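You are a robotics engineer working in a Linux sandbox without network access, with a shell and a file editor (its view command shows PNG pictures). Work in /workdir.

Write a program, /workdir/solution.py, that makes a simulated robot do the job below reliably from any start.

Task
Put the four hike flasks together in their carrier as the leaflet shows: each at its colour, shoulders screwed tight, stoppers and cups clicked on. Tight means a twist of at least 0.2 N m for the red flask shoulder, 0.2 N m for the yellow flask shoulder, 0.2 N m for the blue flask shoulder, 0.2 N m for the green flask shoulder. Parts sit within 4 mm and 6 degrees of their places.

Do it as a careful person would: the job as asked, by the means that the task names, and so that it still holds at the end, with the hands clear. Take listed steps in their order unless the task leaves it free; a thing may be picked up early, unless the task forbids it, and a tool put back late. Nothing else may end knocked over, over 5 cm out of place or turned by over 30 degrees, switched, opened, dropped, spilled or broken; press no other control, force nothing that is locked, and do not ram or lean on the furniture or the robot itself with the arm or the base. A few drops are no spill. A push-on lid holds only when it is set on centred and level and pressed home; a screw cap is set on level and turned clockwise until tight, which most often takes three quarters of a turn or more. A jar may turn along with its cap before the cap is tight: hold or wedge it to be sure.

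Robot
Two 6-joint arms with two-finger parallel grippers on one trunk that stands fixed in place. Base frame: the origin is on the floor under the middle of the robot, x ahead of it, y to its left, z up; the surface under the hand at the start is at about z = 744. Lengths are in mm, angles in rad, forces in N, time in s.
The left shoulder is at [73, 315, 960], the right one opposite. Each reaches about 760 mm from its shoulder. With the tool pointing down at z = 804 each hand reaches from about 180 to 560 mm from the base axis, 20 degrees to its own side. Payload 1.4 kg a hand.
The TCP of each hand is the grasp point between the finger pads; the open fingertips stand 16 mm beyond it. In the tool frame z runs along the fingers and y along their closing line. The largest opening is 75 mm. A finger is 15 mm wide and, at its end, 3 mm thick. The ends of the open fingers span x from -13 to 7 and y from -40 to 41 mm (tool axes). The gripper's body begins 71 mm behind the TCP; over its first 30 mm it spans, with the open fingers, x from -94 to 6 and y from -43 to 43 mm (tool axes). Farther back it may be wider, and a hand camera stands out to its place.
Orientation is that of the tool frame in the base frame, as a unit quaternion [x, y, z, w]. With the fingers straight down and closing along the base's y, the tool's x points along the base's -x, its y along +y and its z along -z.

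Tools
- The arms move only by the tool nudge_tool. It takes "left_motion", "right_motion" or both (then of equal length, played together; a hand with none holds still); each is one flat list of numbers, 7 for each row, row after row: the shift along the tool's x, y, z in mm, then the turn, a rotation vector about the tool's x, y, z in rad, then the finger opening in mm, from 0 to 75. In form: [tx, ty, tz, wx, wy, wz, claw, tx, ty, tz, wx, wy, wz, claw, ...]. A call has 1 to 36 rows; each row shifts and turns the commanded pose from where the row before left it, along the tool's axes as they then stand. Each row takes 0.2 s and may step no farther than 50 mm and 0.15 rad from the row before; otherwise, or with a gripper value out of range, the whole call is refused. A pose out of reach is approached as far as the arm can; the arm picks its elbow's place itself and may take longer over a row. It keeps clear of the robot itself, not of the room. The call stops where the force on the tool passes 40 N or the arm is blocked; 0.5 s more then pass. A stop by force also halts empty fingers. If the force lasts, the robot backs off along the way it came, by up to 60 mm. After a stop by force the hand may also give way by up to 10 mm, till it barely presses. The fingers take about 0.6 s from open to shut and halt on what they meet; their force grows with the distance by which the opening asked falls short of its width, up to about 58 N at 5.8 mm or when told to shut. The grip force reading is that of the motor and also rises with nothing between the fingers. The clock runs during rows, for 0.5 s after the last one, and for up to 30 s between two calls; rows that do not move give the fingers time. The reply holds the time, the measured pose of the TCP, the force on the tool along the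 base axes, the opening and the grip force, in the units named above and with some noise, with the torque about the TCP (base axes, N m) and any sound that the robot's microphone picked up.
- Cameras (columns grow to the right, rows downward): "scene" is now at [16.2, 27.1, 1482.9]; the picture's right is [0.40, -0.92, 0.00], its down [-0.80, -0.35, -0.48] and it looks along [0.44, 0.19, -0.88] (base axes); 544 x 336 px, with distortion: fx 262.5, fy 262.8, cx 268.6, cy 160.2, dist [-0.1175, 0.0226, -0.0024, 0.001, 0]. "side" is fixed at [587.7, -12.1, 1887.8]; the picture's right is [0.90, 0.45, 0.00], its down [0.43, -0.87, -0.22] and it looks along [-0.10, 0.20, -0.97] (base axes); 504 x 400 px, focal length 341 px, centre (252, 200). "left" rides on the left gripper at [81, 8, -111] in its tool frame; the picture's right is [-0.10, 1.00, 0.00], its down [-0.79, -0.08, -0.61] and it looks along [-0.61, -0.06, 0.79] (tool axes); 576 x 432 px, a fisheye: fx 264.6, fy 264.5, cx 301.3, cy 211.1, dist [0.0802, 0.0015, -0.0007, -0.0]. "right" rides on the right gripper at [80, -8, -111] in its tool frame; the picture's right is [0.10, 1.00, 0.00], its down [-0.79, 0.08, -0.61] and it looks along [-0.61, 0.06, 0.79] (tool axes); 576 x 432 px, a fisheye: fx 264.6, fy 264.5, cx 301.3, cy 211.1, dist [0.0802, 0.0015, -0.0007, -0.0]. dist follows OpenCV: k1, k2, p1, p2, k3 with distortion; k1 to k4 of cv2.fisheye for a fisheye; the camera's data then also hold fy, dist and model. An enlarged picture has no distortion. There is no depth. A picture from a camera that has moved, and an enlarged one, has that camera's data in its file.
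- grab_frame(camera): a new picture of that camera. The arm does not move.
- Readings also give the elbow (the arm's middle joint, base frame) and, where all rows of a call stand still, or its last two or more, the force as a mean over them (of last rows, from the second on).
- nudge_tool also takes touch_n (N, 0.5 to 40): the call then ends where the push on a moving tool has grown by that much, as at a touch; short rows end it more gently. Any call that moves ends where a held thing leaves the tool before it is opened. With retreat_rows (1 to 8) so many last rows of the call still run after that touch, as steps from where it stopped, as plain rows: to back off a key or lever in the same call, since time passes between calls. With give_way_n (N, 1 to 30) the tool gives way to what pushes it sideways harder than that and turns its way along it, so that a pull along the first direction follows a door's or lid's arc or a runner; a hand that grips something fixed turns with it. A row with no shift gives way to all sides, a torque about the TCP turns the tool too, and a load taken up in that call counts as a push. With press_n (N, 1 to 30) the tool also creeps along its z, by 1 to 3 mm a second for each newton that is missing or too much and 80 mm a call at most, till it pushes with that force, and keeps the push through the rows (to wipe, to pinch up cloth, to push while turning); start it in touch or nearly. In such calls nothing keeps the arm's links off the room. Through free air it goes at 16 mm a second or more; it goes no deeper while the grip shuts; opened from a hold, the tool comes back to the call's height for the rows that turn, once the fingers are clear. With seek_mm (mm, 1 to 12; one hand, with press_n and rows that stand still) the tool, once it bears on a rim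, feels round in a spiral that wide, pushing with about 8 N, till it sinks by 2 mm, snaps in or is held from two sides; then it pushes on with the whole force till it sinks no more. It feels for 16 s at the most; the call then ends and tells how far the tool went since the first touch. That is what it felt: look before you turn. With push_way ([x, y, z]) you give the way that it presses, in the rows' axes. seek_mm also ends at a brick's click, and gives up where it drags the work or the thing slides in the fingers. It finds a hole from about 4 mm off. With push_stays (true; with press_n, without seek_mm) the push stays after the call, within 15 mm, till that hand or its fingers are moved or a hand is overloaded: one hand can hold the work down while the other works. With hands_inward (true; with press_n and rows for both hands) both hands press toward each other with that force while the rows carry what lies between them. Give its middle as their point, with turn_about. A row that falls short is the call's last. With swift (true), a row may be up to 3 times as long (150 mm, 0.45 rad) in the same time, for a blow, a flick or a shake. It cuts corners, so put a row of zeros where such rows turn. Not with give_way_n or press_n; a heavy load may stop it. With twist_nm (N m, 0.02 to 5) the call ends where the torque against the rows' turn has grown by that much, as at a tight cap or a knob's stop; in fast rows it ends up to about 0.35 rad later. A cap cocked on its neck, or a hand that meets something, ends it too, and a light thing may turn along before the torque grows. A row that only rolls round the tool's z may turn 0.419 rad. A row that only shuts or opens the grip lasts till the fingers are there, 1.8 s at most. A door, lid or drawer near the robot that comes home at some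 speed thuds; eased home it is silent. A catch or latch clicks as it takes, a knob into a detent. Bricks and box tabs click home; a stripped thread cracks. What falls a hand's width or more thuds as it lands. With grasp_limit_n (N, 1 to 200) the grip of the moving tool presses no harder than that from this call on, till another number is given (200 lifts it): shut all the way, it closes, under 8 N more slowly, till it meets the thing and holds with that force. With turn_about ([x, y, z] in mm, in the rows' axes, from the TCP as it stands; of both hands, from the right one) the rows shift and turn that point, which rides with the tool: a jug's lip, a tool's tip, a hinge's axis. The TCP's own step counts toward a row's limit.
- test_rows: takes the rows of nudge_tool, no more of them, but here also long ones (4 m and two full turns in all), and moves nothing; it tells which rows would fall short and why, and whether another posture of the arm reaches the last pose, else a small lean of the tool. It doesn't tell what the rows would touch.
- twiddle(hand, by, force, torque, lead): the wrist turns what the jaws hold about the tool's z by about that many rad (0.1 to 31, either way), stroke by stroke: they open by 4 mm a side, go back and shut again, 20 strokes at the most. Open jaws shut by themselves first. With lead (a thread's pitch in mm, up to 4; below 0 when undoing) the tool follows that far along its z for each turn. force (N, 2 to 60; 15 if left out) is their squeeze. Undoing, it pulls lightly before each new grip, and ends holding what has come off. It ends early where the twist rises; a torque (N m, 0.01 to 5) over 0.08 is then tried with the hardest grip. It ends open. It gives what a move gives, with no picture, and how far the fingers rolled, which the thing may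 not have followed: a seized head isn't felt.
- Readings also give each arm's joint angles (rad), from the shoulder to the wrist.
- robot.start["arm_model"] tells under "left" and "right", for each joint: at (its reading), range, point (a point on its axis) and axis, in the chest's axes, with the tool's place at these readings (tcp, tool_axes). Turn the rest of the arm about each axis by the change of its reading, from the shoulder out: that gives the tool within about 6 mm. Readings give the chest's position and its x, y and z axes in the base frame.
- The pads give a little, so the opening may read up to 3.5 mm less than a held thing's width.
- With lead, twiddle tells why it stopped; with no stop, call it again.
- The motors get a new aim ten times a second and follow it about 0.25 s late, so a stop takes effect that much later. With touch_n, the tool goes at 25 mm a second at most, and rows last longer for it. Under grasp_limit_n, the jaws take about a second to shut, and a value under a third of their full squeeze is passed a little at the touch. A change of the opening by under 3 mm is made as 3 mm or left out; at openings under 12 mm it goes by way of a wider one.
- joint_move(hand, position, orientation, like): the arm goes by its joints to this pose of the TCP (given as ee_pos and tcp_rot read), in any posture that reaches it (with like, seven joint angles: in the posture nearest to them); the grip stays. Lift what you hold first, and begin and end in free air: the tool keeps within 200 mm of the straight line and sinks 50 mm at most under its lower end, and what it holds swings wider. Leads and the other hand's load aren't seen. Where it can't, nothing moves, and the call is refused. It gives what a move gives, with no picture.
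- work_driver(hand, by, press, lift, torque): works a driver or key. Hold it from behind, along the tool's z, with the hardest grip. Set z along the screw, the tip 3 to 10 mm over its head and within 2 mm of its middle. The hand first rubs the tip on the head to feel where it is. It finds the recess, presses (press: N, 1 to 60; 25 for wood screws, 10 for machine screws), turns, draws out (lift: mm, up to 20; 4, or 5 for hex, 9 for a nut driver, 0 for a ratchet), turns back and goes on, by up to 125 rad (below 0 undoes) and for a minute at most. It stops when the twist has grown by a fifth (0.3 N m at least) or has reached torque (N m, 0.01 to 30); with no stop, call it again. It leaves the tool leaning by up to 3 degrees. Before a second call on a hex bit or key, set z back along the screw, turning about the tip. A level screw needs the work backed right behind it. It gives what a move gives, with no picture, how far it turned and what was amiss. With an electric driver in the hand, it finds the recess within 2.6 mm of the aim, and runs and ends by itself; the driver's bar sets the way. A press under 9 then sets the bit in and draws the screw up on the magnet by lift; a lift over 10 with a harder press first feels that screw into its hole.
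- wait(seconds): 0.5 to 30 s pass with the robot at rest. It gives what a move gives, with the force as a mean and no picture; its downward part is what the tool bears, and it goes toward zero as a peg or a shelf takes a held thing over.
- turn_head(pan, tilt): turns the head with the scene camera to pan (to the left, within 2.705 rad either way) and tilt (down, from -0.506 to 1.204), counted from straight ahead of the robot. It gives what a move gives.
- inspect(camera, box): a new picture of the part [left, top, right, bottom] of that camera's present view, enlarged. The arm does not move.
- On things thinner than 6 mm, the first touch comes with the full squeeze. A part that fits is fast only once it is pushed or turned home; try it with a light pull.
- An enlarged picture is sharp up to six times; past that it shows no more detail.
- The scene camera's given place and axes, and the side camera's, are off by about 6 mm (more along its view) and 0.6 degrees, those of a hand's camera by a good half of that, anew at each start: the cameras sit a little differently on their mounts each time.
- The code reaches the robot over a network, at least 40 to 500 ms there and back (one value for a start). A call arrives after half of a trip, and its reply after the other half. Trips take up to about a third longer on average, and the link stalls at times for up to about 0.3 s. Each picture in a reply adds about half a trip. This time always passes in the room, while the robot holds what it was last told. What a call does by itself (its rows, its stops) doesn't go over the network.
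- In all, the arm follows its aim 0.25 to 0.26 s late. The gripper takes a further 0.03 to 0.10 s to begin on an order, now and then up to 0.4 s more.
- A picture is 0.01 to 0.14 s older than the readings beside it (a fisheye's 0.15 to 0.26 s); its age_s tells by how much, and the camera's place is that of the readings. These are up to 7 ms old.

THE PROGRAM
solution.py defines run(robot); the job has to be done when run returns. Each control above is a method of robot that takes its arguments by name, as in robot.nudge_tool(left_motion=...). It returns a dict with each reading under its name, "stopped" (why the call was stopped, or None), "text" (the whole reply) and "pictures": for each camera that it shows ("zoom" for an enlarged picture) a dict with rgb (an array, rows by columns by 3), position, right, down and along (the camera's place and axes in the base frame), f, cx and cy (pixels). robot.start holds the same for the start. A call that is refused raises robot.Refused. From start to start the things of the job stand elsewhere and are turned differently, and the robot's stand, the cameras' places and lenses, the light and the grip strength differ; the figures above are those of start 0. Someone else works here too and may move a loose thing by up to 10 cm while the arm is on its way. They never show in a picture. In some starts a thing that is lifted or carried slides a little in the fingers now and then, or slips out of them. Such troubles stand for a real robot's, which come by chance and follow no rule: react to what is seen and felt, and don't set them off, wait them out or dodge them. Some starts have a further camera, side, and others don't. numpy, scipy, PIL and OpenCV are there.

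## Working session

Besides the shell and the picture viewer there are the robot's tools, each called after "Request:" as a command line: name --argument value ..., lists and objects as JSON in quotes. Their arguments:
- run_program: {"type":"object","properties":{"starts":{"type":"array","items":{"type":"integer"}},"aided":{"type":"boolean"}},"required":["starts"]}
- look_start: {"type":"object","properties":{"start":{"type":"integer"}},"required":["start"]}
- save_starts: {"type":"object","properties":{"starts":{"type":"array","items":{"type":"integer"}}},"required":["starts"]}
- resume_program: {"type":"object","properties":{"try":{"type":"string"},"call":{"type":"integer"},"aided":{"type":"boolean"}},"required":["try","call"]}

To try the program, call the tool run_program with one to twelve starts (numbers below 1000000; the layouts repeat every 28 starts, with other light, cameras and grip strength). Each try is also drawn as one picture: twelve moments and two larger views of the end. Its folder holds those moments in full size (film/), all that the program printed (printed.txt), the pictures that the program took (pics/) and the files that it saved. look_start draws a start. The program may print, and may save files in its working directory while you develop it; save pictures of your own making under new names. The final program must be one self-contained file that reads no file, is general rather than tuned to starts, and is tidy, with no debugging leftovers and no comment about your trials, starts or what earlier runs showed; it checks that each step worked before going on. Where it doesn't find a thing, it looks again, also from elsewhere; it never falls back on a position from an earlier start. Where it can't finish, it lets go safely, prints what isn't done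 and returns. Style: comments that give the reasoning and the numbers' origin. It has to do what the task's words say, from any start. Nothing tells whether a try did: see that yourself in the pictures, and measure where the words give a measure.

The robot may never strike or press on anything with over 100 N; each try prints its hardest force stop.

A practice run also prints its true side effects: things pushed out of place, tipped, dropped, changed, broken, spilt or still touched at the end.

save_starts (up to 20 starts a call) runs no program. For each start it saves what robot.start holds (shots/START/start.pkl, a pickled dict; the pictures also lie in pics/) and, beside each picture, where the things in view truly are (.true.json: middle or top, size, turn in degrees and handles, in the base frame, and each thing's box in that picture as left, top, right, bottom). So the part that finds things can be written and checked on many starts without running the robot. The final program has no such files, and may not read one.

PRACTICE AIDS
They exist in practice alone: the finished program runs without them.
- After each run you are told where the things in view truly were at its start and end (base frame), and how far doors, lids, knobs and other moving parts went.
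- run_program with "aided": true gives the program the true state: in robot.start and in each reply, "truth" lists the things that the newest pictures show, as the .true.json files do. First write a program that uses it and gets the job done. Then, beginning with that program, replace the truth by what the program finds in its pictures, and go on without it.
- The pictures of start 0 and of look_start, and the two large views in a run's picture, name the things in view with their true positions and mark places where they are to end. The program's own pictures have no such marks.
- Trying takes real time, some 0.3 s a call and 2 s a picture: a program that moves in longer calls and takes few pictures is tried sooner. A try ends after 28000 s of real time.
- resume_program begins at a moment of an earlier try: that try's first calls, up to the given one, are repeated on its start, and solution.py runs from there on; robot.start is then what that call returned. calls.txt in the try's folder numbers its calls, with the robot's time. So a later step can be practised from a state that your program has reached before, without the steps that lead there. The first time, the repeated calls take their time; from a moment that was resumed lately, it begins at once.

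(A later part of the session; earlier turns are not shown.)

```bash
cd /workdir && cat src/a_geometry.py src/b_shapes.py src/c_vision.py
```

```text
"""Put four flasks together in their carrier: cases, liners, shoulders, stoppers, cups.

The head camera finds all parts by their outlines. The hand cameras then measure each part
and its seat from close by; one Kalman filter joins all these pictures and so also learns
how far the arms truly are from their readings. Lengths are in mm, angles in rad.
"""
import functools
import itertools
from collections import Counter, namedtuple

import cv2
import numpy as np
from scipy.spatial import ConvexHull
from scipy.spatial.transform import Rotation

# ---------------------------------------------------------------------------- geometry

UP = np.array([0.0, 0.0, 1.0])


def unit(v):
    v = np.asarray(v, float)
    return v / (np.linalg.norm(v, axis=-1, keepdims=True) + 1e-12)


def rotation(vector):
    return Rotation.from_rotvec(vector).as_matrix()


def rotation_vector(matrix):
    return Rotation.from_matrix(matrix).as_rotvec()


def about(axis, angle):
    """Rotation about the x (0), y (1) or z (2) axis."""
    i, j = (axis + 1) % 3, (axis + 2) % 3
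    matrix = np.eye(3)
    matrix[i, i] = matrix[j, j] = np.cos(angle)
    matrix[j, i] = np.sin(angle)
    matrix[i, j] = -matrix[j, i]
    return matrix


def frame(turn=np.eye(3), place=(0, 0, 0)):
    pose = np.eye(4)
    pose[:3, :3], pose[:3, 3] = turn, place
    return pose


def inverse(pose):
    return frame(pose[:3, :3].T, -pose[:3, :3].T @ pose[:3, 3])


def carry(pose, points):
    return np.asarray(points) @ pose[:3, :3].T + pose[:3, 3]


def shifted(pose, by):
    return frame(pose[:3, :3], pose[:3, 3] + by)


def twist(motion, pivot):
    """The transform that turns by motion[3:] about the pivot and shifts by motion[:3]."""
    turn = rotation(motion[3:])
    return frame(turn, pivot + motion[:3] - turn @ pivot)


def twist_columns(axes, origins, pivot):
    """How turns about these axes shift and turn a body, taken at the pivot: 6 x n."""
    return np.vstack([np.cross(axes, pivot - origins).T, axes.T])


def bearing(vector):
    return np.arctan2(vector[1], vector[0])


# ---------------------------------------------------------------------------- kinematics

# Link lengths and joint ranges, from the robot's arm model. Joint 1 turns the arm's plane,
# joints 2 to 4 bend in that plane, and joints 5 and 6 cross at the wrist.
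ARM_BASE = {"left": np.array([60.0, 300.0, 960.0]), "right": np.array([60.0, -300.0, 960.0])}
SHOULDER_OUT, UPPER_ARM, WRIST_LINK = 20.0, 264.0, 74.0
FOREARM = np.array([-60.0, 0.0, 245.0])
WRIST_TO_TCP = np.array([44.0, 0.0, 166.3])
JOINT_MIN = np.array([-2.58, -1.535, 0.035, -1.535, -1.535, -2.059])
JOINT_MAX = np.array([2.58, 2.059, 3.054, 1.535, 1.535, 2.059])
STRAIGHT_ELBOW = np.arctan2(-FOREARM[0], FOREARM[2])


def tool_pose(place, heading, tilt):
    """Fingers closing level, and pointing down but for a tilt out toward the heading."""
    return frame(about(2, heading) @ about(1, np.pi - tilt), place)


def forward(side, q):
    """The tool's pose, and each joint's axis with a point on it."""
    plane = about(2, q[0])
    upper = plane @ about(1, q[1])
    fore = upper @ about(1, q[2])
    link = fore @ about(1, q[3])
    tool = link @ about(0, q[4]) @ about(2, q[5])
    shoulder = ARM_BASE[side] + SHOULDER_OUT * plane[:, 0]
    elbow = shoulder + UPPER_ARM * upper[:, 2]
    fourth = elbow + fore @ FOREARM
    wrist = fourth + WRIST_LINK * link[:, 2]
    axes = np.array([UP, plane[:, 1], plane[:, 1], plane[:, 1], link[:, 0], tool[:, 2]])
    origins = np.array([ARM_BASE[side], shoulder, elbow, fourth, wrist, wrist])
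    return frame(tool, wrist + tool @ WRIST_TO_TCP), axes, origins


def jacobian(side, q, pivot):
    _, axes, origins = forward(side, q)
    return twist_columns(axes, origins, pivot)


def backward(side, pose):
    """The joint angles for a tool pose, and the room that the elbow has left: below zero when
    it is nearly straight, as the tool can hardly be steered along the arm there."""
    wrist = carry(pose, -WRIST_TO_TCP) - ARM_BASE[side]
    first = bearing(wrist)
    m = about(2, -first) @ pose[:3, :3]
    pitch = (np.arctan2(m[0, 2], m[2, 2]) + np.pi / 2) % (2 * np.pi) - np.pi / 2
    out = np.hypot(wrist[0], wrist[1]) - SHOULDER_OUT - WRIST_LINK * np.sin(pitch)
    high = wrist[2] - WRIST_LINK * np.cos(pitch)
    fore = np.linalg.norm(FOREARM)
    cosine = (out ** 2 + high ** 2 - UPPER_ARM ** 2 - fore ** 2) / (2 * UPPER_ARM * fore)
    needed = np.arccos(np.clip(cosine, -1, 1))
    bend = max(needed, 0.1)
    second = np.arctan2(out, high) - np.arctan2(fore * np.sin(bend),
                                                UPPER_ARM + fore * np.cos(bend))
    third = bend + STRAIGHT_ELBOW
    q = np.array([first, second, third, pitch - second - third,
                  -np.arcsin(np.clip(m[1, 2], -1, 1)), np.arctan2(m[1, 0], m[1, 1])])
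    return q, (needed - 0.15) / 3


# ---------------------------------------------------------------------------- shapes

COLOURS = ("red", "yellow", "blue", "green")


def circle(radius, height, angles):
    """Points on a level circle about the z axis, and their tangents."""
    c, s = np.cos(angles), np.sin(angles)
    return np.c_[radius * c, radius * s, 0 * c + height], np.c_[-s, c, 0 * c]


class Turned:
    """A solid of revolution. Its profile of (radius, height) runs up the outside and back
    down the inside; marks are the profile's corners that show as edges from the front too,
    and top is how the middle of its top looks, where that tells it from other things."""

    def __init__(self, profile, marks, top=None):
        self.profile, self.marks, self.top = np.array(profile, float), marks, top
        self.radius, self.height = self.profile.max(axis=0)
        self.middle = UP * self.height / 2
        self.reach, self.width = np.hypot(self.radius, self.height / 2), self.radius
        self.along = unit(np.diff(self.profile, axis=0))
        self.normal = np.c_[self.along[:, 1], -self.along[:, 0]]
        self.ways = circle(1.0, 0.0, np.linspace(-np.pi / 2, np.pi / 2, 9))[0][:, :2].T
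        self.extents = (self.profile @ self.ways).max(axis=0)

    def distance(self, points):
        """How far points are from the shape's convex hull."""
        planar = np.stack([np.hypot(points[..., 0], points[..., 1]), points[..., 2]], axis=-1)
        return (planar @ self.ways - self.extents).max(axis=-1)

    def hides(self, points, eye):
        """Whether the sight line from each point to the eye crosses a cone of the profile."""
        length = np.linalg.norm(eye - points, axis=1)
        way = (eye - points) / length[:, None]
        start, step = self.profile[:-1], np.diff(self.profile, axis=0)
        rise = np.where(abs(step[:, 1:]) < 0.02, 0.02, step[:, 1:])
        slope = step[:, :1] / rise
        r0, r1 = start[:, :1] + slope * (points[:, 2] - start[:, 1:]), slope * way[:, 2]
        a = (way[:, :2] ** 2).sum(1) - r1 ** 2 + 1e-12
        b = (points[:, :2] * way[:, :2]).sum(1) - r0 * r1
        square = b * b - a * ((points[:, :2] ** 2).sum(1) - r0 ** 2)
        hidden = np.zeros(len(points), bool)
        for sign in (-1, 1):
            t = (sign * np.sqrt(np.maximum(square, 0)) - b) / a
            share = (points[:, 2] + t * way[:, 2] - start[:, 1:]) / rise
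            hidden |= ((square > 0) & (t > 0.7) & (t < length) & (abs(share - 0.5) <= 0.5)).any(0)
        return hidden

    def contour(self, eye, step):
        """Points and tangents of the silhouette and the marks, about a step apart."""
        away, toward = np.hypot(eye[0], eye[1]) + 1e-6, bearing(eye)
        pieces = []
        for i, (corner, along, normal) in enumerate(zip(self.profile, self.along, self.normal)):
            side = self.profile[i + 1] - corner
            count = int(round(np.linalg.norm(side) / step))
            if normal[0] > 0.05 and count:
                cosine = (corner[0] - normal[1] * (eye[2] - corner[1]) / normal[0]) / away
                line = corner + np.outer((np.arange(count) + 0.5) / count, side)
                for sign in (-1, 1) if abs(cosine) < 1 else ():
                    plane = np.array([about(2, toward + sign * np.arccos(cosine))[:, 0], UP])
                    pieces.append((line @ plane, np.tile(along @ plane, (count, 1))))
            if i and corner[0] > 0:
                angles = np.arange(0, 2 * np.pi, step / corner[0])
                before, after = [n[0] * (away * np.cos(angles) - corner[0])
                                 + n[1] * (eye[2] - corner[1]) > 0
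                                 for n in self.normal[i - 1:i + 1]]
                convex = self.normal[i - 1] @ along < 0
                shows = ((before != after) & convex) | (before & after & (i in self.marks))
                pieces.append(circle(*corner, angles[shows] + toward))
        return [np.vstack(part) for part in zip(*pieces)]

    def patches(self, eye, colour):
        """Points of the outside that face the eye, under the colour that they should show."""
        heights = np.linspace(0.1, 0.95, 6) * self.height
        top = self.profile[:, 1].argmax()
        radii = np.interp(heights, self.profile[2:top + 1, 1], self.profile[2:top + 1, 0])
        angles = bearing(eye) + np.linspace(-1.0, 1.0, 5)
        found = {colour: np.vstack([circle(r - 2, z, angles)[0] for r, z in zip(radii, heights)])}
        if self.top and eye[2] - self.height > 0.2 * np.hypot(eye[0], eye[1]):
            found[self.top] = circle(7, self.height, np.arange(6.0))[0]
        return found


class Faceted:
    """A convex solid with lines on it that show as edges, and coloured patches."""

    def __init__(self, corners, lines=(), patches=None):
        self.corners = np.array(corners, float)
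        self.planes = np.unique(ConvexHull(self.corners).equations.round(6), axis=0)
        self.middle = self.corners.mean(axis=0)
        self.reach = self.width = np.linalg.norm(self.corners - self.middle, axis=1).max()
        self.lines, self.coloured = [np.array(line, float) for line in lines], patches or {}

    def distance(self, points):
        """How far points are outside the farthest face: their distance, or a bit less."""
        return (points @ self.planes[:, :3].T + self.planes[:, 3]).max(axis=-1)

    def hides(self, points, eye):
        out = points @ self.planes[:, :3].T + self.planes[:, 3] + 0.3
        rate = (eye - points) @ self.planes[:, :3].T + 1e-9
        enters = np.where(rate < 0, -out / rate, 0).max(axis=1)
        return enters < np.where(rate > 0, -out / rate, 1).min(axis=1)

    def contour(self, eye, step):
        points, tangents = [], []
        for line in self.lines:
            sides = np.diff(line, axis=0)
            run = np.r_[0, np.cumsum(np.linalg.norm(sides, axis=1))]
            at = np.arange(min(step, run[-1]) / 2, run[-1], step)
            which = np.searchsorted(run, at) - 1
            tangents.append(unit(sides[which]))
            points.append(line[which] + (at - run[which])[:, None] * tangents[-1])
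        return np.vstack(points), np.vstack(tangents)

    def patches(self, eye, colour):
        return self.coloured


def box(*spans):
    return list(itertools.product(*spans))


# All sizes below were measured on enlarged pictures of the parts and of the gripper.
WELLS = {colour: np.array([-120.0 + 80 * i, 10.0, 7.0]) for i, colour in enumerate(COLOURS)}


class Carrier(Faceted):
    """The wooden block: four wells of radius 30.5 with a 2 mm chamfer, a label before each."""

    def __init__(self):
        def loop(xs, first, second):
            return [(xs[i], *(first, second)[j])
                    for i, j in ((0, 0), (1, 0), (1, 1), (0, 1), (0, 0))]
        lines, labels = [loop((-165, 165), (-54, 40), (54, 40))], {}
        for colour, (x, _, _) in WELLS.items():
            lines.append(loop((x - 28, x + 28), (-49.5, 40.3), (-28.5, 40.3)))
            lines.append(loop((x - 28, x + 28), (-54.3, 10), (-54.3, 30)))
            labels[colour] = np.array(box(x + np.linspace(-24, 24, 5), (-46.5, -31.5), [40.3]))
        # The solid ends below the chamfers, so that it does not hide their lower edges.
        super().__init__(box((-165, 165), (-54, 54), (0, 38)), lines, labels)

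    def contour(self, eye, step):
        pieces = [super().contour(eye, 1.5 * step)]
        out, tangents = circle(1.0, 0.0, np.arange(0, 2 * np.pi, step / 32.5))
        for x, y, _ in WELLS.values():
            rim = np.array([x, y, 40]) + 32.5 * out
            faces_eye = ((eye - rim) * (UP - out)).sum(axis=1) > 0
            pieces.append((rim - 2 * faces_eye[:, None] * (out + UP), tangents))
        return [np.vstack(part) for part in zip(*pieces)]


def leaflet_board():
    """The leaning board, with its foot along y: its edges and the rules of its 4 x 2 panels."""
    lean = about(1, 0.54)
    lines = [[(0, -212, z), (0, 212, z)] for z in (0, 139, 271.5, 302)]
    lines += [[(0, y, 8), (0, y, 271)] for y in (-212, -101.5, 0, 101.5, 212)]
    corners = box((0, 4), (-212, 212), (0, 302))
    return Faceted(np.array(corners) @ lean.T, np.array(lines, float) @ lean.T)


def finger(sign):
    """A finger in tool axes, with its pad in the plane y = 0."""
    corners = ((7, 17, 4.5), (-8, 17, 4.5), (-66, -42, 22), (10, -62, 30))
    return Faceted([(x, sign * y, z) for x, z, thick in corners for y in (-1, thick)])


def gripper():
    """The gripper's body. Its lines are the open fingers as their own camera sees them."""
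    edge = np.array([(-31.2, 37.5, -22), (-15, 37.5, 4), (4.6, 37.5, 16), (4.6, 40.8, 16),
                     (6, 43.2, -2), (7, 43.8, -12), (7, 55.3, -40)])
    return Faceted(box((-94, 12), (-48, 48), (-190, -58)), [edge, edge * (1, -1, 1)])


SHAPES = {
    "case": Turned([(0, 0), (27.3, 0), (29.55, 2.4), (29.5, 22), (29.9, 27), (29.9, 88),
                    (29.6, 93), (29.65, 112.8), (26.55, 112.8), (26.4, 124.9), (24.5, 125.3),
                    (24.5, 3), (0, 3)], marks=[10]),
    "liner": Turned([(0, 0), (20, 0), (22.2, 1.4), (23.1, 4), (23.15, 117.6), (16, 128.8),
                     (15.9, 145.4), (12.1, 145.6), (12.1, 3), (0, 3)], marks=[7], top="dark"),
    "shoulder": Turned([(26.8, 14), (26.8, 0), (29.9, 0), (29.85, 16.7), (26.3, 16.7),
                        (26.4, 26.5), (20.3, 39.6), (16.9, 40.1), (16.9, 33), (26.8, 14)],
                       marks=[1, 7]),
    "stopper": Turned([(0, 0), (9.5, 0), (11.7, 4), (12.1, 7), (12.1, 11), (11.7, 14.3),
                       (15.9, 14.3), (15.9, 29.5), (15.3, 30.2), (0, 30.2)],
                      marks=[3, 4, 8], top="white"),
    "cup": Turned([(25.5, 44), (27, 0), (29.75, 0), (29.7, 9), (28.3, 43.8), (25.8, 47),
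                   (0, 47)], marks=[1]),
    "carrier": Carrier(),
    "leaflet": leaflet_board(),
    "gripper": gripper(),
}
FINGERS = {sign: finger(sign) for sign in (-1, 1)}
PLATE = Faceted(box((-80, 160), (-430, 430), (700, 863)))  # the arms are mounted on it


# ---------------------------------------------------------------------------- pictures

DIRECTIONS = 12   # edge directions that are told apart in a search
HALF_EDGE = 0.03  # the contrast per pixel that counts as half an edge (an 8 % step)
HUES = {"red": (357, 15), "yellow": (49, 16), "blue": (219, 20), "green": (133, 32)}  # degrees


def sample(image, pixels):
    pixels = pixels.astype(np.float32)
    return cv2.remap(image, pixels[..., 0], pixels[..., 1], cv2.INTER_LINEAR)


def contrast(slopes, light):
    """Slopes of brightness and of two colour differences, relative to the light that is there:
    so an edge is as strong in shade as in sun. The 14 keeps the grain of dark parts down."""
    return slopes / (light + 14) @ np.float32([[1 / 3] * 3, [0.6, -0.6, 0], [0.3, 0.3, -0.6]]).T


def stitch(tiles):
    """One picture from enlargements of one camera; they differ only in scale and centre."""
    f = np.median([tile["f"] for tile in tiles])
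    ends = np.array([(np.array([(0, 0), tile["rgb"].shape[1::-1]]) - (tile["cx"], tile["cy"]))
                     * f / tile["f"] for tile in tiles])
    low = ends.min(axis=(0, 1))
    width, height = (ends.max(axis=(0, 1)) - low).astype(int)
    rgb = np.zeros((height, width, 3), np.uint8)
    for tile, (start, _) in zip(tiles, ends):
        scale = f / tile["f"]
        warp = np.c_[scale * np.eye(2), start - low + (scale - 1) / 2]
        cv2.warpAffine(tile["rgb"], warp, (width, height), rgb, cv2.INTER_CUBIC,
                       cv2.BORDER_TRANSPARENT)
    return dict(tiles[0], rgb=rgb, f=f, cx=-low[0], cy=-low[1])


class Picture:
    """A picture with its lens, and the edges in it."""

    def __init__(self, data):
        self.data, self.rgb, self.f = data, data["rgb"], data["f"]
        self.size = np.array(self.rgb.shape[1::-1])
        axes = np.column_stack([data["right"], data["down"], data["along"]])
        self.pose_read = frame(Rotation.from_matrix(axes).as_matrix(), data["position"])
        self.smooth = cv2.GaussianBlur(self.rgb.astype(np.float32), (0, 0), 0.9)
        self.slopes = [cv2.Scharr(self.smooth, -1, dx, 1 - dx) / 32 for dx in (1, 0)]
        self.maps = {}

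    def pixels(self, points):
        """Where points in camera axes lie in the array."""
        x, y, z = np.moveaxis(points, -1, 0)
        k = self.data.get("dist", np.zeros(5))
        if self.data.get("model") == "fisheye":
            out = np.hypot(x, y) + 1e-9
            angle = np.arctan2(out, z)
            gain = angle * np.polyval([*k[3::-1], 1], angle ** 2) / out
            u, v = x * gain, y * gain
        else:
            u, v = x / np.maximum(z, 1), y / np.maximum(z, 1)
        return np.stack([self.f * u + self.data["cx"],
                         self.data.get("fy", self.f) * v + self.data["cy"]], axis=-1) - 0.5

    def inside(self, pixels, margin=3):
        inside = ((pixels > margin) & (pixels < self.size - 1 - margin)).all(axis=-1)
        if self.data.get("model") == "fisheye":  # its corners are black, from 1.23 f outward
            out = np.linalg.norm(pixels - (self.data["cx"], self.data["cy"]), axis=-1)
            inside &= out < 1.23 * self.f - margin
        return inside

    def look_up(self, maps, layer, pixels):
        """The maps' values at the nearest pixels, from 0 to 1; outside the picture 0.2."""
        u, v = np.moveaxis((pixels + 0.5).astype(np.int32), -1, 0)
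        inside = (u >= 0) & (u < self.size[0]) & (v >= 0) & (v < self.size[1])
        return np.where(inside, maps[layer, v * inside, u * inside], 51) / np.float32(255)

    def edge_maps(self, slack):
        """For each direction, how clear an edge there is within slack pixels of each pixel."""
        if "ridges" not in self.maps:
            gx, gy = [contrast(slope, self.smooth) for slope in self.slopes]
            xx, xy, yy = [cv2.blur(np.einsum("ijk,ijk->ij", a, b), (3, 3))
                          for a, b in ((gx, gx), (gx, gy), (gy, gy))]
            edge, angle = np.sqrt(np.hypot(xx - yy, 2 * xy)), np.arctan2(2 * xy, xx - yy) / 2
            # Only an edge's crest counts, or strong edges would match from far off.
            here = np.dstack(np.meshgrid(*map(np.arange, self.size.astype(np.float32))))
            across = np.dstack([np.cos(angle), np.sin(angle)])
            crest = edge >= np.maximum(sample(edge, here + across), sample(edge, here - across))
            edge = 255 * crest * edge ** 2 / (edge ** 2 + (0.6 * HALF_EDGE) ** 2)
            layer = angle * (DIRECTIONS / np.pi)
            self.maps["ridges"] = [
                (edge * np.clip(1.7 - abs((layer - k + 6) % DIRECTIONS - 6), 0, 1)).astype(np.uint8)
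                for k in range(DIRECTIONS)]
        if slack not in self.maps:
            disc = cv2.getStructuringElement(cv2.MORPH_ELLIPSE, (2 * slack + 1,) * 2)
            self.maps[slack] = np.array([cv2.blur(cv2.dilate(ridges, disc), (slack | 1,) * 2)
                                         for ridges in self.maps["ridges"]])
        return self.maps[slack]

    def colour_map(self, colour):
        """How well each pixel shows the colour."""
        if "hsv" not in self.maps:
            # Most of any view is the grey table, so its median is the colour of the light.
            lit = self.smooth[::4, ::4].reshape(-1, 3)
            lit = lit[lit.sum(axis=1) > 150]
            cast = np.median(lit / lit.mean(axis=1)[:, None], axis=0) if len(lit) else 1
            self.maps["hsv"] = cv2.cvtColor((self.smooth + 3) / cast, cv2.COLOR_RGB2HSV)
        if colour not in self.maps:
            hue, saturation, value = cv2.split(self.maps["hsv"])
            match = 1 - np.clip((saturation - 0.18) / 0.13, 0, 1)
            if colour in HUES:
                middle, spread = HUES[colour]
                off = abs((hue - middle + 180) % 360 - 180) / spread
                match = (1 - match) * np.clip(3 - 2 * off, 0, 1)
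            elif colour != "grey":
                light = value / cv2.blur(value, (int(0.12 * self.f),) * 2)
                match = (match * np.clip((light - 0.9) / 0.12, 0, 1) if colour == "white"
                         else np.clip((1 - light) / 0.25, 0, 1))
            self.maps[colour] = (255 * match).astype(np.uint8)[None]
        return self.maps[colour]

    def edges_across(self, pixels, normals, reach):
        """The edges on a short line across each outline point: offsets and strengths."""
        steps = np.arange(-reach - 1, reach + 2)
        tangents = normals[:, ::-1] * (-1, 1)
        line = pixels[:, None] + steps[:, None] * normals[:, None]
        slopes = np.array([np.mean([sample(slope, line + side * tangents[:, None])
                                    for side in (-1.5, 0, 1.5)], axis=0) for slope in self.slopes])
        across, along = [np.einsum("dpsc,pd->psc", slopes, way) for way in (normals, tangents)]
        # The plain slope tells where an edge is; its contrast would peak on the dark side.
        slope = np.linalg.norm(across, axis=2)
        before, here, after = slope[:, :-2], slope[:, 1:-1], slope[:, 2:]
        peak = (here > before) & (here >= after)
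        across, along = np.linalg.norm(contrast([across, along], sample(self.smooth, line)), axis=3)
        edge = np.maximum(across - 2 * along - 0.003, 0)[:, 1:-1] * peak
        vertex = 0.5 * (after - before) / np.maximum(2 * here - after - before, 1e-6)
        return steps[1:-1] + vertex * peak, edge / (edge + HALF_EDGE)


class Outline:
    """What a shape should look like in a picture, and how that changes as the shape moves."""

    def __init__(self, picture, camera, shape, pose, blockers=(), spacing=5):
        self.picture, self.to_camera, self.eye = picture, inverse(camera), camera[:3, 3]
        self.shape, self.pose, self.pivot = shape, pose, carry(pose, shape.middle)
        self.blockers = [b for b in blockers if self.may_hide(*b)]
        self.scale = picture.f / np.linalg.norm(self.eye - self.pivot)  # pixels per mm
        own_eye = carry(inverse(pose), self.eye)
        step = np.clip(spacing / self.scale, shape.reach / 30, shape.reach / 5)
        points, tangents = shape.contour(own_eye, step)
        free = ~shape.hides(points, own_eye)
        points, tangents = carry(pose, points[free]), tangents[free] @ pose[:3, :3].T
        shown = self.shown(points)
        self.share = shown.mean() if len(shown) else 0.0
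        self.points = points[shown]
        self.pixels, self.motion = self.place(self.points)
        along = unit(np.einsum("pdk,pk->pd", self.motion[..., :3], tangents[shown]))
        self.normals = along[:, ::-1] * (1, -1)

    def may_hide(self, shape, pose):
        sight, other = self.pivot - self.eye, carry(pose, shape.middle) - self.eye
        nearest = sight * np.clip(other @ sight / (sight @ sight), 0, 1)
        return np.linalg.norm(other - nearest) < shape.reach + self.shape.reach

    def project(self, points):
        return self.picture.pixels(carry(self.to_camera, points))

    def shown(self, points):
        shown = self.picture.inside(self.project(points))
        for shape, pose in self.blockers if shown.any() else ():
            # Parts in a stack are equally wide, and must not hide each other's sides.
            back = np.diag([1 + 0.6 / shape.width] * 2 + [1, 1]) @ inverse(pose)
            shown &= ~shape.hides(carry(back, points), carry(back, self.eye))
        return shown

    def place(self, points):
        """The points' pixels, and their change with a shift and turn of the shape: n x 2 x 6."""
        pixels = self.project(points)
        shift = np.stack([self.project(points + 0.1 * e) - pixels for e in np.eye(3)], -1) * 10
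        return pixels, np.dstack([shift, np.cross((points - self.pivot)[:, None], shift)])

    def edge_scores(self, motions, slack):
        """The mean edge strength along the outline after each of these small motions."""
        layer = np.round(bearing(self.normals.T) / np.pi * DIRECTIONS).astype(int) % DIRECTIONS
        pixels = self.pixels + np.moveaxis(self.motion @ motions.T, 2, 0)
        return self.picture.look_up(self.picture.edge_maps(slack), layer, pixels).mean(axis=1)

    def colour_scores(self, motions, colour):
        """The share of the shape that shows the right colour after each of these motions."""
        patches = self.shape.patches(carry(inverse(self.pose), self.eye), colour)
        scores = []
        for name, points in patches.items():
            points = carry(self.pose, points)
            pixels, motion = self.place(points[self.shown(points)])
            if len(pixels) > 2:
                pixels = pixels + np.moveaxis(motion @ motions.T, 2, 0)
                scores.append(self.picture.look_up(self.picture.colour_map(name), 0, pixels).mean(1))
        return np.mean(scores, axis=0) if scores else np.full(len(motions), 0.5 if patches else 1)
```

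```bash
cd /workdir && cat src/d_world.py
```

```text
# ---------------------------------------------------------------------------- what is where

# Standard deviations of a pose: three shifts and three turns in its parent's axes.
FIXED = np.zeros(6)
HEAD_MOUNT = np.array([6, 6, 10, 0.012, 0.012, 0.012])      # as the robot's data sheet says
HAND_MOUNT = np.array([4, 4, 4, 0.008, 0.008, 0.008])
FALLEN = np.array([15, 15, 15, 0.2, 0.2, 0.15])             # a part may lean on other things
BETWEEN_VIEWS = np.array([1.5, 1.5, 1.5, 0.01, 0.01, 0.01])  # how far two views of it disagree
# How far each joint truly is from its reading: by an offset that stays all through a job,
# and by a play that changes with posture and load. Measured with the hand cameras.
JOINT_OFFSETS = np.array([0.012, 0.012, 0.035, 0.035, 0.03, 0.035])
JOINT_PLAY = np.array([0.002, 0.002, 0.003, 0.004, 0.004, 0.005])


class Body:
    """Something with a pose on a parent body. Six entries of the filter's state correct it."""

    def __init__(self, world, entries=6):
        self.world, self.entries = world, world.new_entries(entries)
        self.parent, self.local, self.pivot = None, np.eye(4), np.zeros(3)

    def attach(self, parent, pose, doubt, middle=np.zeros(3)):
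        """Put the body at this pose of the base frame, to ride on the parent from now on."""
        self.parent = parent
        self.local = inverse(parent.pose()) @ pose if parent else pose
        self.pivot = carry(self.local, middle)
        self.world.reset(self.entries, doubt)

    def rides_on(self, other):
        return self is other or bool(self.parent) and self.parent.rides_on(other)

    def doubt(self, more):
        self.world.covariance[self.entries, self.entries] += np.square(more)

    def pose(self):
        own = twist(self.world.state[self.entries], self.pivot) @ self.local
        return self.parent.pose() @ own if self.parent else own

    def columns(self, pivot):
        """How the body shifts and turns with each entry of the state."""
        columns = np.zeros((6, len(self.world.state)))
        above = np.eye(4)
        if self.parent:
            columns, above = self.parent.columns(pivot), self.parent.pose()
        centre = carry(above, self.pivot + self.world.state[self.entries[:3]])
        columns[:3, self.entries[:3]] = above[:3, :3]
        columns[:, self.entries[3:]] = twist_columns(above[:3, :3].T, centre, pivot)
        return columns


class Thing(Body):
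    """A part, the carrier or the leaflet. It has no parent while its place is unknown."""

    def __init__(self, world, kind, colour=None):
        super().__init__(world)
        self.kind, self.colour, self.shape = kind, colour, SHAPES[kind]

    def __str__(self):
        return f"{self.colour} {self.kind}" if self.colour in COLOURS else self.kind

    def put(self, parent, pose, doubt):
        self.attach(parent, pose, doubt, self.shape.middle)

    def loosen(self, shift):
        """The thing may have slid and turned on its support by about this much."""
        self.doubt(np.array([1, 1, 0, 0, 0, 1 / self.shape.reach]) * shift)

    def middle(self):
        return carry(self.pose(), self.shape.middle)

    def spine(self, pose):
        """Points along a part's axis, were it at this pose."""
        return carry(pose, np.outer(np.linspace(10, self.shape.height - 10, 5), UP))

    def distance(self, points):
        return self.shape.distance(carry(inverse(self.pose()), points))


class Hand(Body):
    """Where a tool truly is: at the joint readings plus each joint's offset and play, and
    shifted as a whole."""

    def __init__(self, world, side):
        super().__init__(world, 15)
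        self.side, self.camera = side, Body(world)
        self.q, self.width = np.zeros(6), 75.0
        self.snags = []  # the poses at which the arm has got stuck
        self.gripper = Thing(world, "gripper")
        self.gripper.put(self, self.pose(), FIXED)
        # In the middle of the work space the readings are right but for some millimetres,
        # so there the shift makes up for what the offsets do.
        root = np.diag([*JOINT_OFFSETS, *JOINT_PLAY, 5, 5, 5])
        middle = np.array([0, 0.3, 1.6, 1.2, 0, 0])
        root[12:, :6] = -jacobian(side, middle, forward(side, middle)[0][:3, 3])[:3] * JOINT_OFFSETS
        world.covariance[np.ix_(self.entries, self.entries)] = root @ root.T

    def read(self, q, width):
        """Take new readings. The farther the arm has gone, the less is left of its old play."""
        keep = np.exp(-abs(q - self.q).sum() / 0.3)
        play, covariance = self.entries[6:12], self.world.covariance
        self.world.state[play] *= keep
        covariance[play] *= keep
        covariance[:, play] *= keep
        covariance[play, play] += (1 - keep ** 2) * JOINT_PLAY ** 2
        self.q, self.width = q, width

    def error(self):
        return self.world.state[self.entries[:12]].reshape(2, 6).sum(axis=0)

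    def shift(self):
        return self.world.state[self.entries[12:]]

    def pose(self):
        return self.pose_at(self.q)

    def pose_at(self, q):
        return shifted(forward(self.side, q + self.error())[0], self.shift())

    def joints_for(self, pose):
        """The readings at which the tool is truly at this pose, and their room to the limits."""
        q, room = backward(self.side, shifted(pose, -self.shift()))
        q = q - self.error()
        return q, min(room, (q - JOINT_MIN).min(), (JOINT_MAX - q).min())

    def columns(self, pivot):
        columns = np.zeros((6, len(self.world.state)))
        joints = jacobian(self.side, self.q + self.error(), pivot - self.shift())
        columns[:, self.entries] = np.hstack([joints, joints, np.eye(6, 3)])
        return columns

    def solids(self):
        pose = self.pose()
        fingers = [(shape, pose @ frame(place=(0, sign * self.width / 2, 0)))
                   for sign, shape in FINGERS.items()]
        return fingers + [(self.gripper.shape, pose)]


class View:
    """A picture that is kept, as a camera that stays where it was, with the hands as they were."""

    def __init__(self, picture, camera):
        self.picture, self.eye = picture, camera.pose()
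        self.hands = [solid for hand in camera.world.hands.values() for solid in hand.solids()]

    def pose(self):
        return self.eye

    def columns(self, pivot):
        return 0

    def solids(self):
        return self.hands


class World:
    """A Kalman filter over the poses of all things and the errors of arms and cameras."""

    def __init__(self):
        self.state, self.covariance = np.zeros(0), np.zeros((0, 0))
        self.random = np.random.default_rng(0)
        self.table, self.head = Body(self), Body(self)
        self.table.attach(None, frame(place=742 * UP), [0, 0, 8, 0, 0, 0])
        self.hands = {side: Hand(self, side) for side in ARM_BASE}
        self.carrier, self.leaflet = Thing(self, "carrier"), Thing(self, "leaflet")
        self.parts = [Thing(self, kind, "grey" if kind in ("liner", "stopper") else colour)
                      for kind in ("case", "liner", "shoulder", "stopper", "cup")
                      for colour in COLOURS]

    def new_entries(self, count):
        self.state = np.pad(self.state, (0, count))
        self.covariance = np.pad(self.covariance, (0, count))
        return np.arange(len(self.state) - count, len(self.state))

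    def reset(self, entries, doubt):
        self.state[entries] = self.covariance[entries] = self.covariance[:, entries] = 0
        self.covariance[entries, entries] = np.square(doubt)

    def known(self):
        return [thing for thing in (self.carrier, self.leaflet, *self.parts) if thing.parent]

    def blockers(self, camera, but):
        """All that may stand in the camera's way, as shapes with their poses."""
        found = [(thing.shape, thing.pose()) for thing in self.known() if thing is not but]
        for hand in [camera] if isinstance(camera, View) else self.hands.values():
            found += hand.solids() if but.kind != "gripper" else []
        return found + [(PLATE, np.eye(4))]

    def match(self, picture, camera, thing, roam=True):
        return Match(picture, camera, thing, self.blockers(camera, thing), roam)

    def room(self, points, but=None):
        """How far each point is from the nearest known thing."""
        distances = [thing.distance(points) for thing in self.known() if not thing.rides_on(but)]
        return np.min(distances + [np.full(points.shape[:-1], np.inf)], axis=0)

    def scan(self, picture, camera, thing, stances, cells):
        """Poses on the table at which the picture looks most like the thing, best first.

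        The outline is worked out once for each cell of the table and slid about in it."""
        blockers, eye, shape = self.blockers(camera, thing), camera.pose(), thing.shape
        places = np.c_[cells, np.full(len(cells), self.table.pose()[2, 3])]
        found = []
        for place, seen in zip(places, carry(inverse(eye), places + shape.middle)):
            if seen[2] < 30 or not picture.inside(picture.pixels(seen), -20):
                continue
            count = int(np.clip(CELL * picture.f / np.linalg.norm(seen) / 2.5, 8, 40))
            slides = ((np.arange(count) + 0.5) / count - 0.5) * CELL
            motions = np.array(box(slides, slides, *[[0]] * 4))
            for stance in stances:
                outline = Outline(picture, eye, shape, shifted(stance, place), blockers, 7)
                if outline.share < 0.4:
                    continue
                colour = outline.colour_scores(motions, thing.colour)
                likely, colour = motions[colour > 0.35], colour[colour > 0.35]
                if len(likely):
                    scores = outline.edge_scores(likely, 2) * np.minimum(colour / 0.8, 1)
                    found.append((scores.max() * outline.share ** 0.3,
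                                  shifted(outline.pose, likely[scores.argmax(), :3])))
        return [pose for score, pose in sorted(found, key=lambda f: -f[0])[:60] if score > 0.2]

    def search(self, picture, camera, things, stances, cells):
        """Find these like things in the picture, among the cells of the table."""
        poses = self.scan(picture, camera, things[0], stances, cells)
        for thing in things:
            def trial(pose):
                thing.put(self.table, pose, [50, 50, 0, 0, 0, 0.3])
                return self.match(picture, camera, thing, roam=False)
            free = [pose for pose in poses if self.room(carry(pose, thing.shape.middle), thing) > 9]
            match = trial(max(free[:8], key=lambda pose: trial(pose).rank)) if free else None
            if match and match.good:
                match.accept()
            else:
                thing.parent = None

    def fit_freely(self, part, pose, views):
        """Fit the part to one view after the other, starting near the pose, from which it may
        lean any way. Gives how much the views speak for it."""
        part.put(self.table, pose, FALLEN)
        evidence = 0
        for view in views:
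            part.doubt(BETWEEN_VIEWS)
            match = self.match(view.picture, view, part)
            evidence += match.evidence
            if match.good:
                match.accept()
        return evidence

    def search_freely(self, part, poses, views, nested=False):
        """Give the part the one of these poses that the views bear out best. It takes one clear
        view or two fair ones, and unless it is nested in a flask, room among the other parts."""
        state, covariance, most, best = self.state, self.covariance, 0.27, None
        for pose in poses:
            self.state, self.covariance = state.copy(), covariance.copy()
            evidence = self.fit_freely(part, pose, views)
            if evidence > most and (nested or all(
                    other.distance(part.spine(part.pose())).min() > part.shape.radius / 2
                    for other in self.parts if other.parent and other is not part)):
                most, best = evidence, part.pose()
        self.state, self.covariance, part.parent = state, covariance, None
        if best is not None:
            self.fit_freely(part, best, views)


CELL = 50.0
ALL_CELLS = np.array(box(np.arange(150, 901, CELL), np.arange(-450, 901, CELL)))
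WORK_MIDDLE = np.array([525.0, 225.0])


def cells_around(place, radius):
    """The cells that cover the work area within this radius of a place."""
    return ALL_CELLS[np.linalg.norm(ALL_CELLS - place[:2], axis=1) < radius + CELL * 0.7]


class Match:
    """A thing's outline fitted to a picture: an iterated update of the filter, which takes
    effect only when it is accepted. With roam, the thing may be anywhere within its doubt."""

    def __init__(self, picture, camera, thing, blockers, roam):
        self.picture, self.camera, self.thing, self.blockers = picture, camera, thing, blockers
        self.world, self.roam = thing.world, roam
        self.before = self.state = self.world.state
        self.flaw = np.zeros(6)  # the part of the thing's motion that is put down to errors
        self.score = self.rank = self.evidence = 0.0
        self.good = False
        self.visible = self.redraw()
        plain = self.outline.share > 0.7 and self.outline.scale * thing.shape.width > 9
        if self.visible and (not roam or self.capture()):
            self.fit()
        self.gone = plain and self.score < 0.3  # it should be in plain sight, and is not
        self.world.state = self.before

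    def relative(self, thing, pivot):
        return thing.columns(pivot) - self.camera.columns(pivot)

    def redraw(self):
        """Draw the outline at the present guess. False if too little of it is in sight."""
        self.world.state, thing = self.state, self.thing
        pose = twist(self.flaw, thing.middle()) @ thing.pose()
        outline = Outline(self.picture, self.camera.pose(), thing.shape, pose, self.blockers)
        # Blur and lens shift an edge by some 0.4 px, the shapes are off by some 0.15 mm.
        # That also errs the thing's size, and so its distance, and its turn.
        error = np.hypot(0.4 / outline.scale, 0.15)
        depth = np.r_[outline.pivot - outline.eye, 0, 0, 0] * error / thing.shape.width
        turn = 2 * error / thing.shape.reach
        self.noise = np.diag([error ** 2] * 3 + [turn ** 2] * 3) + np.outer(depth, depth)
        columns = self.relative(thing, outline.pivot)
        self.outline, self.gain = outline, self.world.covariance @ columns.T
        self.spread = columns @ self.gain + self.noise
        self.moved = columns @ (self.state - self.before) + self.flaw
        return len(outline.pixels) >= (12 if outline.share > 0.25 else 50)

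    def move_to(self, motion):
        weights = np.linalg.solve(self.spread, motion)
        self.state, self.flaw = self.before + self.gain @ weights, self.noise @ weights
        return self.redraw()

    def capture(self):
        """Get near the right edges: try many likely poses, then more around the best ones."""
        values, vectors = np.linalg.eigh(self.spread - self.noise)
        root = vectors * np.sqrt(np.maximum(values, 0))
        blur = np.sqrt(np.mean(np.sum((self.outline.motion @ root) ** 2, axis=(1, 2))) / 2)
        width, best, random = 1.5, np.zeros((1, 6)), self.world.random
        while blur * width > 0.7:
            tries = best[random.integers(len(best), size=3000)]
            tries = np.vstack([best, tries + width * random.normal(size=tries.shape)])
            motions, slack = tries @ root.T - self.moved, 5 if blur * width > 15 else 2
            scores = (self.outline.edge_scores(motions, slack)
                      + 0.3 * self.outline.colour_scores(motions, self.thing.colour))
            if self.thing is self.world.carrier and blur * width > 6 * self.outline.scale:
                scores += 3 * self.company_scores(motions, slack)
            best = tries[np.argsort(0.002 * (tries ** 2).sum(axis=1) - scores)[:20]]
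            if not self.move_to(root @ best[0]):
                return False
            width /= 2.5
        return True

    def company_scores(self, motions, slack):
        """While the camera's own pose is in doubt, all other things in view help to find it."""
        scores = [np.zeros(len(motions))]
        for other in self.world.known():
            outline = Outline(self.picture, self.camera.pose(), other.shape, other.pose(), (), 8)
            if outline.share > 0.5:
                along = self.relative(other, outline.pivot) @ self.gain @ np.linalg.inv(self.spread)
                scores.append(outline.edge_scores(motions @ along.T, slack))
        return np.mean(scores, axis=0)

    def fit(self):
        """Draw each outline point to the likeliest edge across it, in ever narrower bands."""
        for reach in (4, 3, 2, 2):
            outline = self.outline
            grain = max(1.0, 0.35 * outline.scale)  # in a close view, 0.35 mm count as a pixel
            offsets, strengths = self.picture.edges_across(outline.pixels, outline.normals,
                                                           int(reach * grain) + 2)
            rows = np.einsum("pd,pdk->pk", outline.normals, outline.motion)
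            step, each = np.zeros(6), np.arange(len(rows))
            for narrow in (0.6, 0.5, 0.4):
                miss = offsets - (rows @ step)[:, None]
                likely = strengths ** 2 * np.exp(-0.5 * (miss / (narrow * reach * grain)) ** 2)
                chosen = each, likely.argmax(axis=1)
                trust = likely[chosen] / (likely[chosen] + 0.08)
                # Neighbouring points share their errors, so they count as 60 at the most.
                weighted = rows.T * trust * min(1, 60 / len(rows)) / (0.2 * reach * grain) ** 2
                self.information = weighted @ rows
                pull = weighted @ offsets[chosen] + self.information @ self.moved
                step = self.spread @ self.blend() @ pull - self.moved
            if not self.move_to(self.moved + step):
                return
        support = np.mean((abs(miss[chosen]) < 1.2 * grain) & (trust > 0.2))
        tint = self.outline.colour_scores(np.zeros((1, 6)), self.thing.colour)[0]
        self.surprise = np.sqrt(self.moved @ np.linalg.solve(self.spread, self.moved))
        # A thing that is only followed need not prove its colours, as the hand may shade it.
        self.score = support * min(tint / 0.7 + 0.35 * self.roam, 1)
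        self.rank = support * tint * self.outline.share ** 0.5  # to choose between places
        self.evidence = (support * min(tint / 0.7, 1) - 0.5) * self.outline.share
        self.good = self.score > 0.5 and self.surprise < 6

    def blend(self):
        return np.linalg.inv(np.eye(6) + self.information @ self.spread)

    def accept(self):
        less = self.gain @ self.blend() @ self.information @ self.gain.T
        self.world.state = self.state
        self.world.covariance = self.world.covariance - (less + less.T) / 2
```

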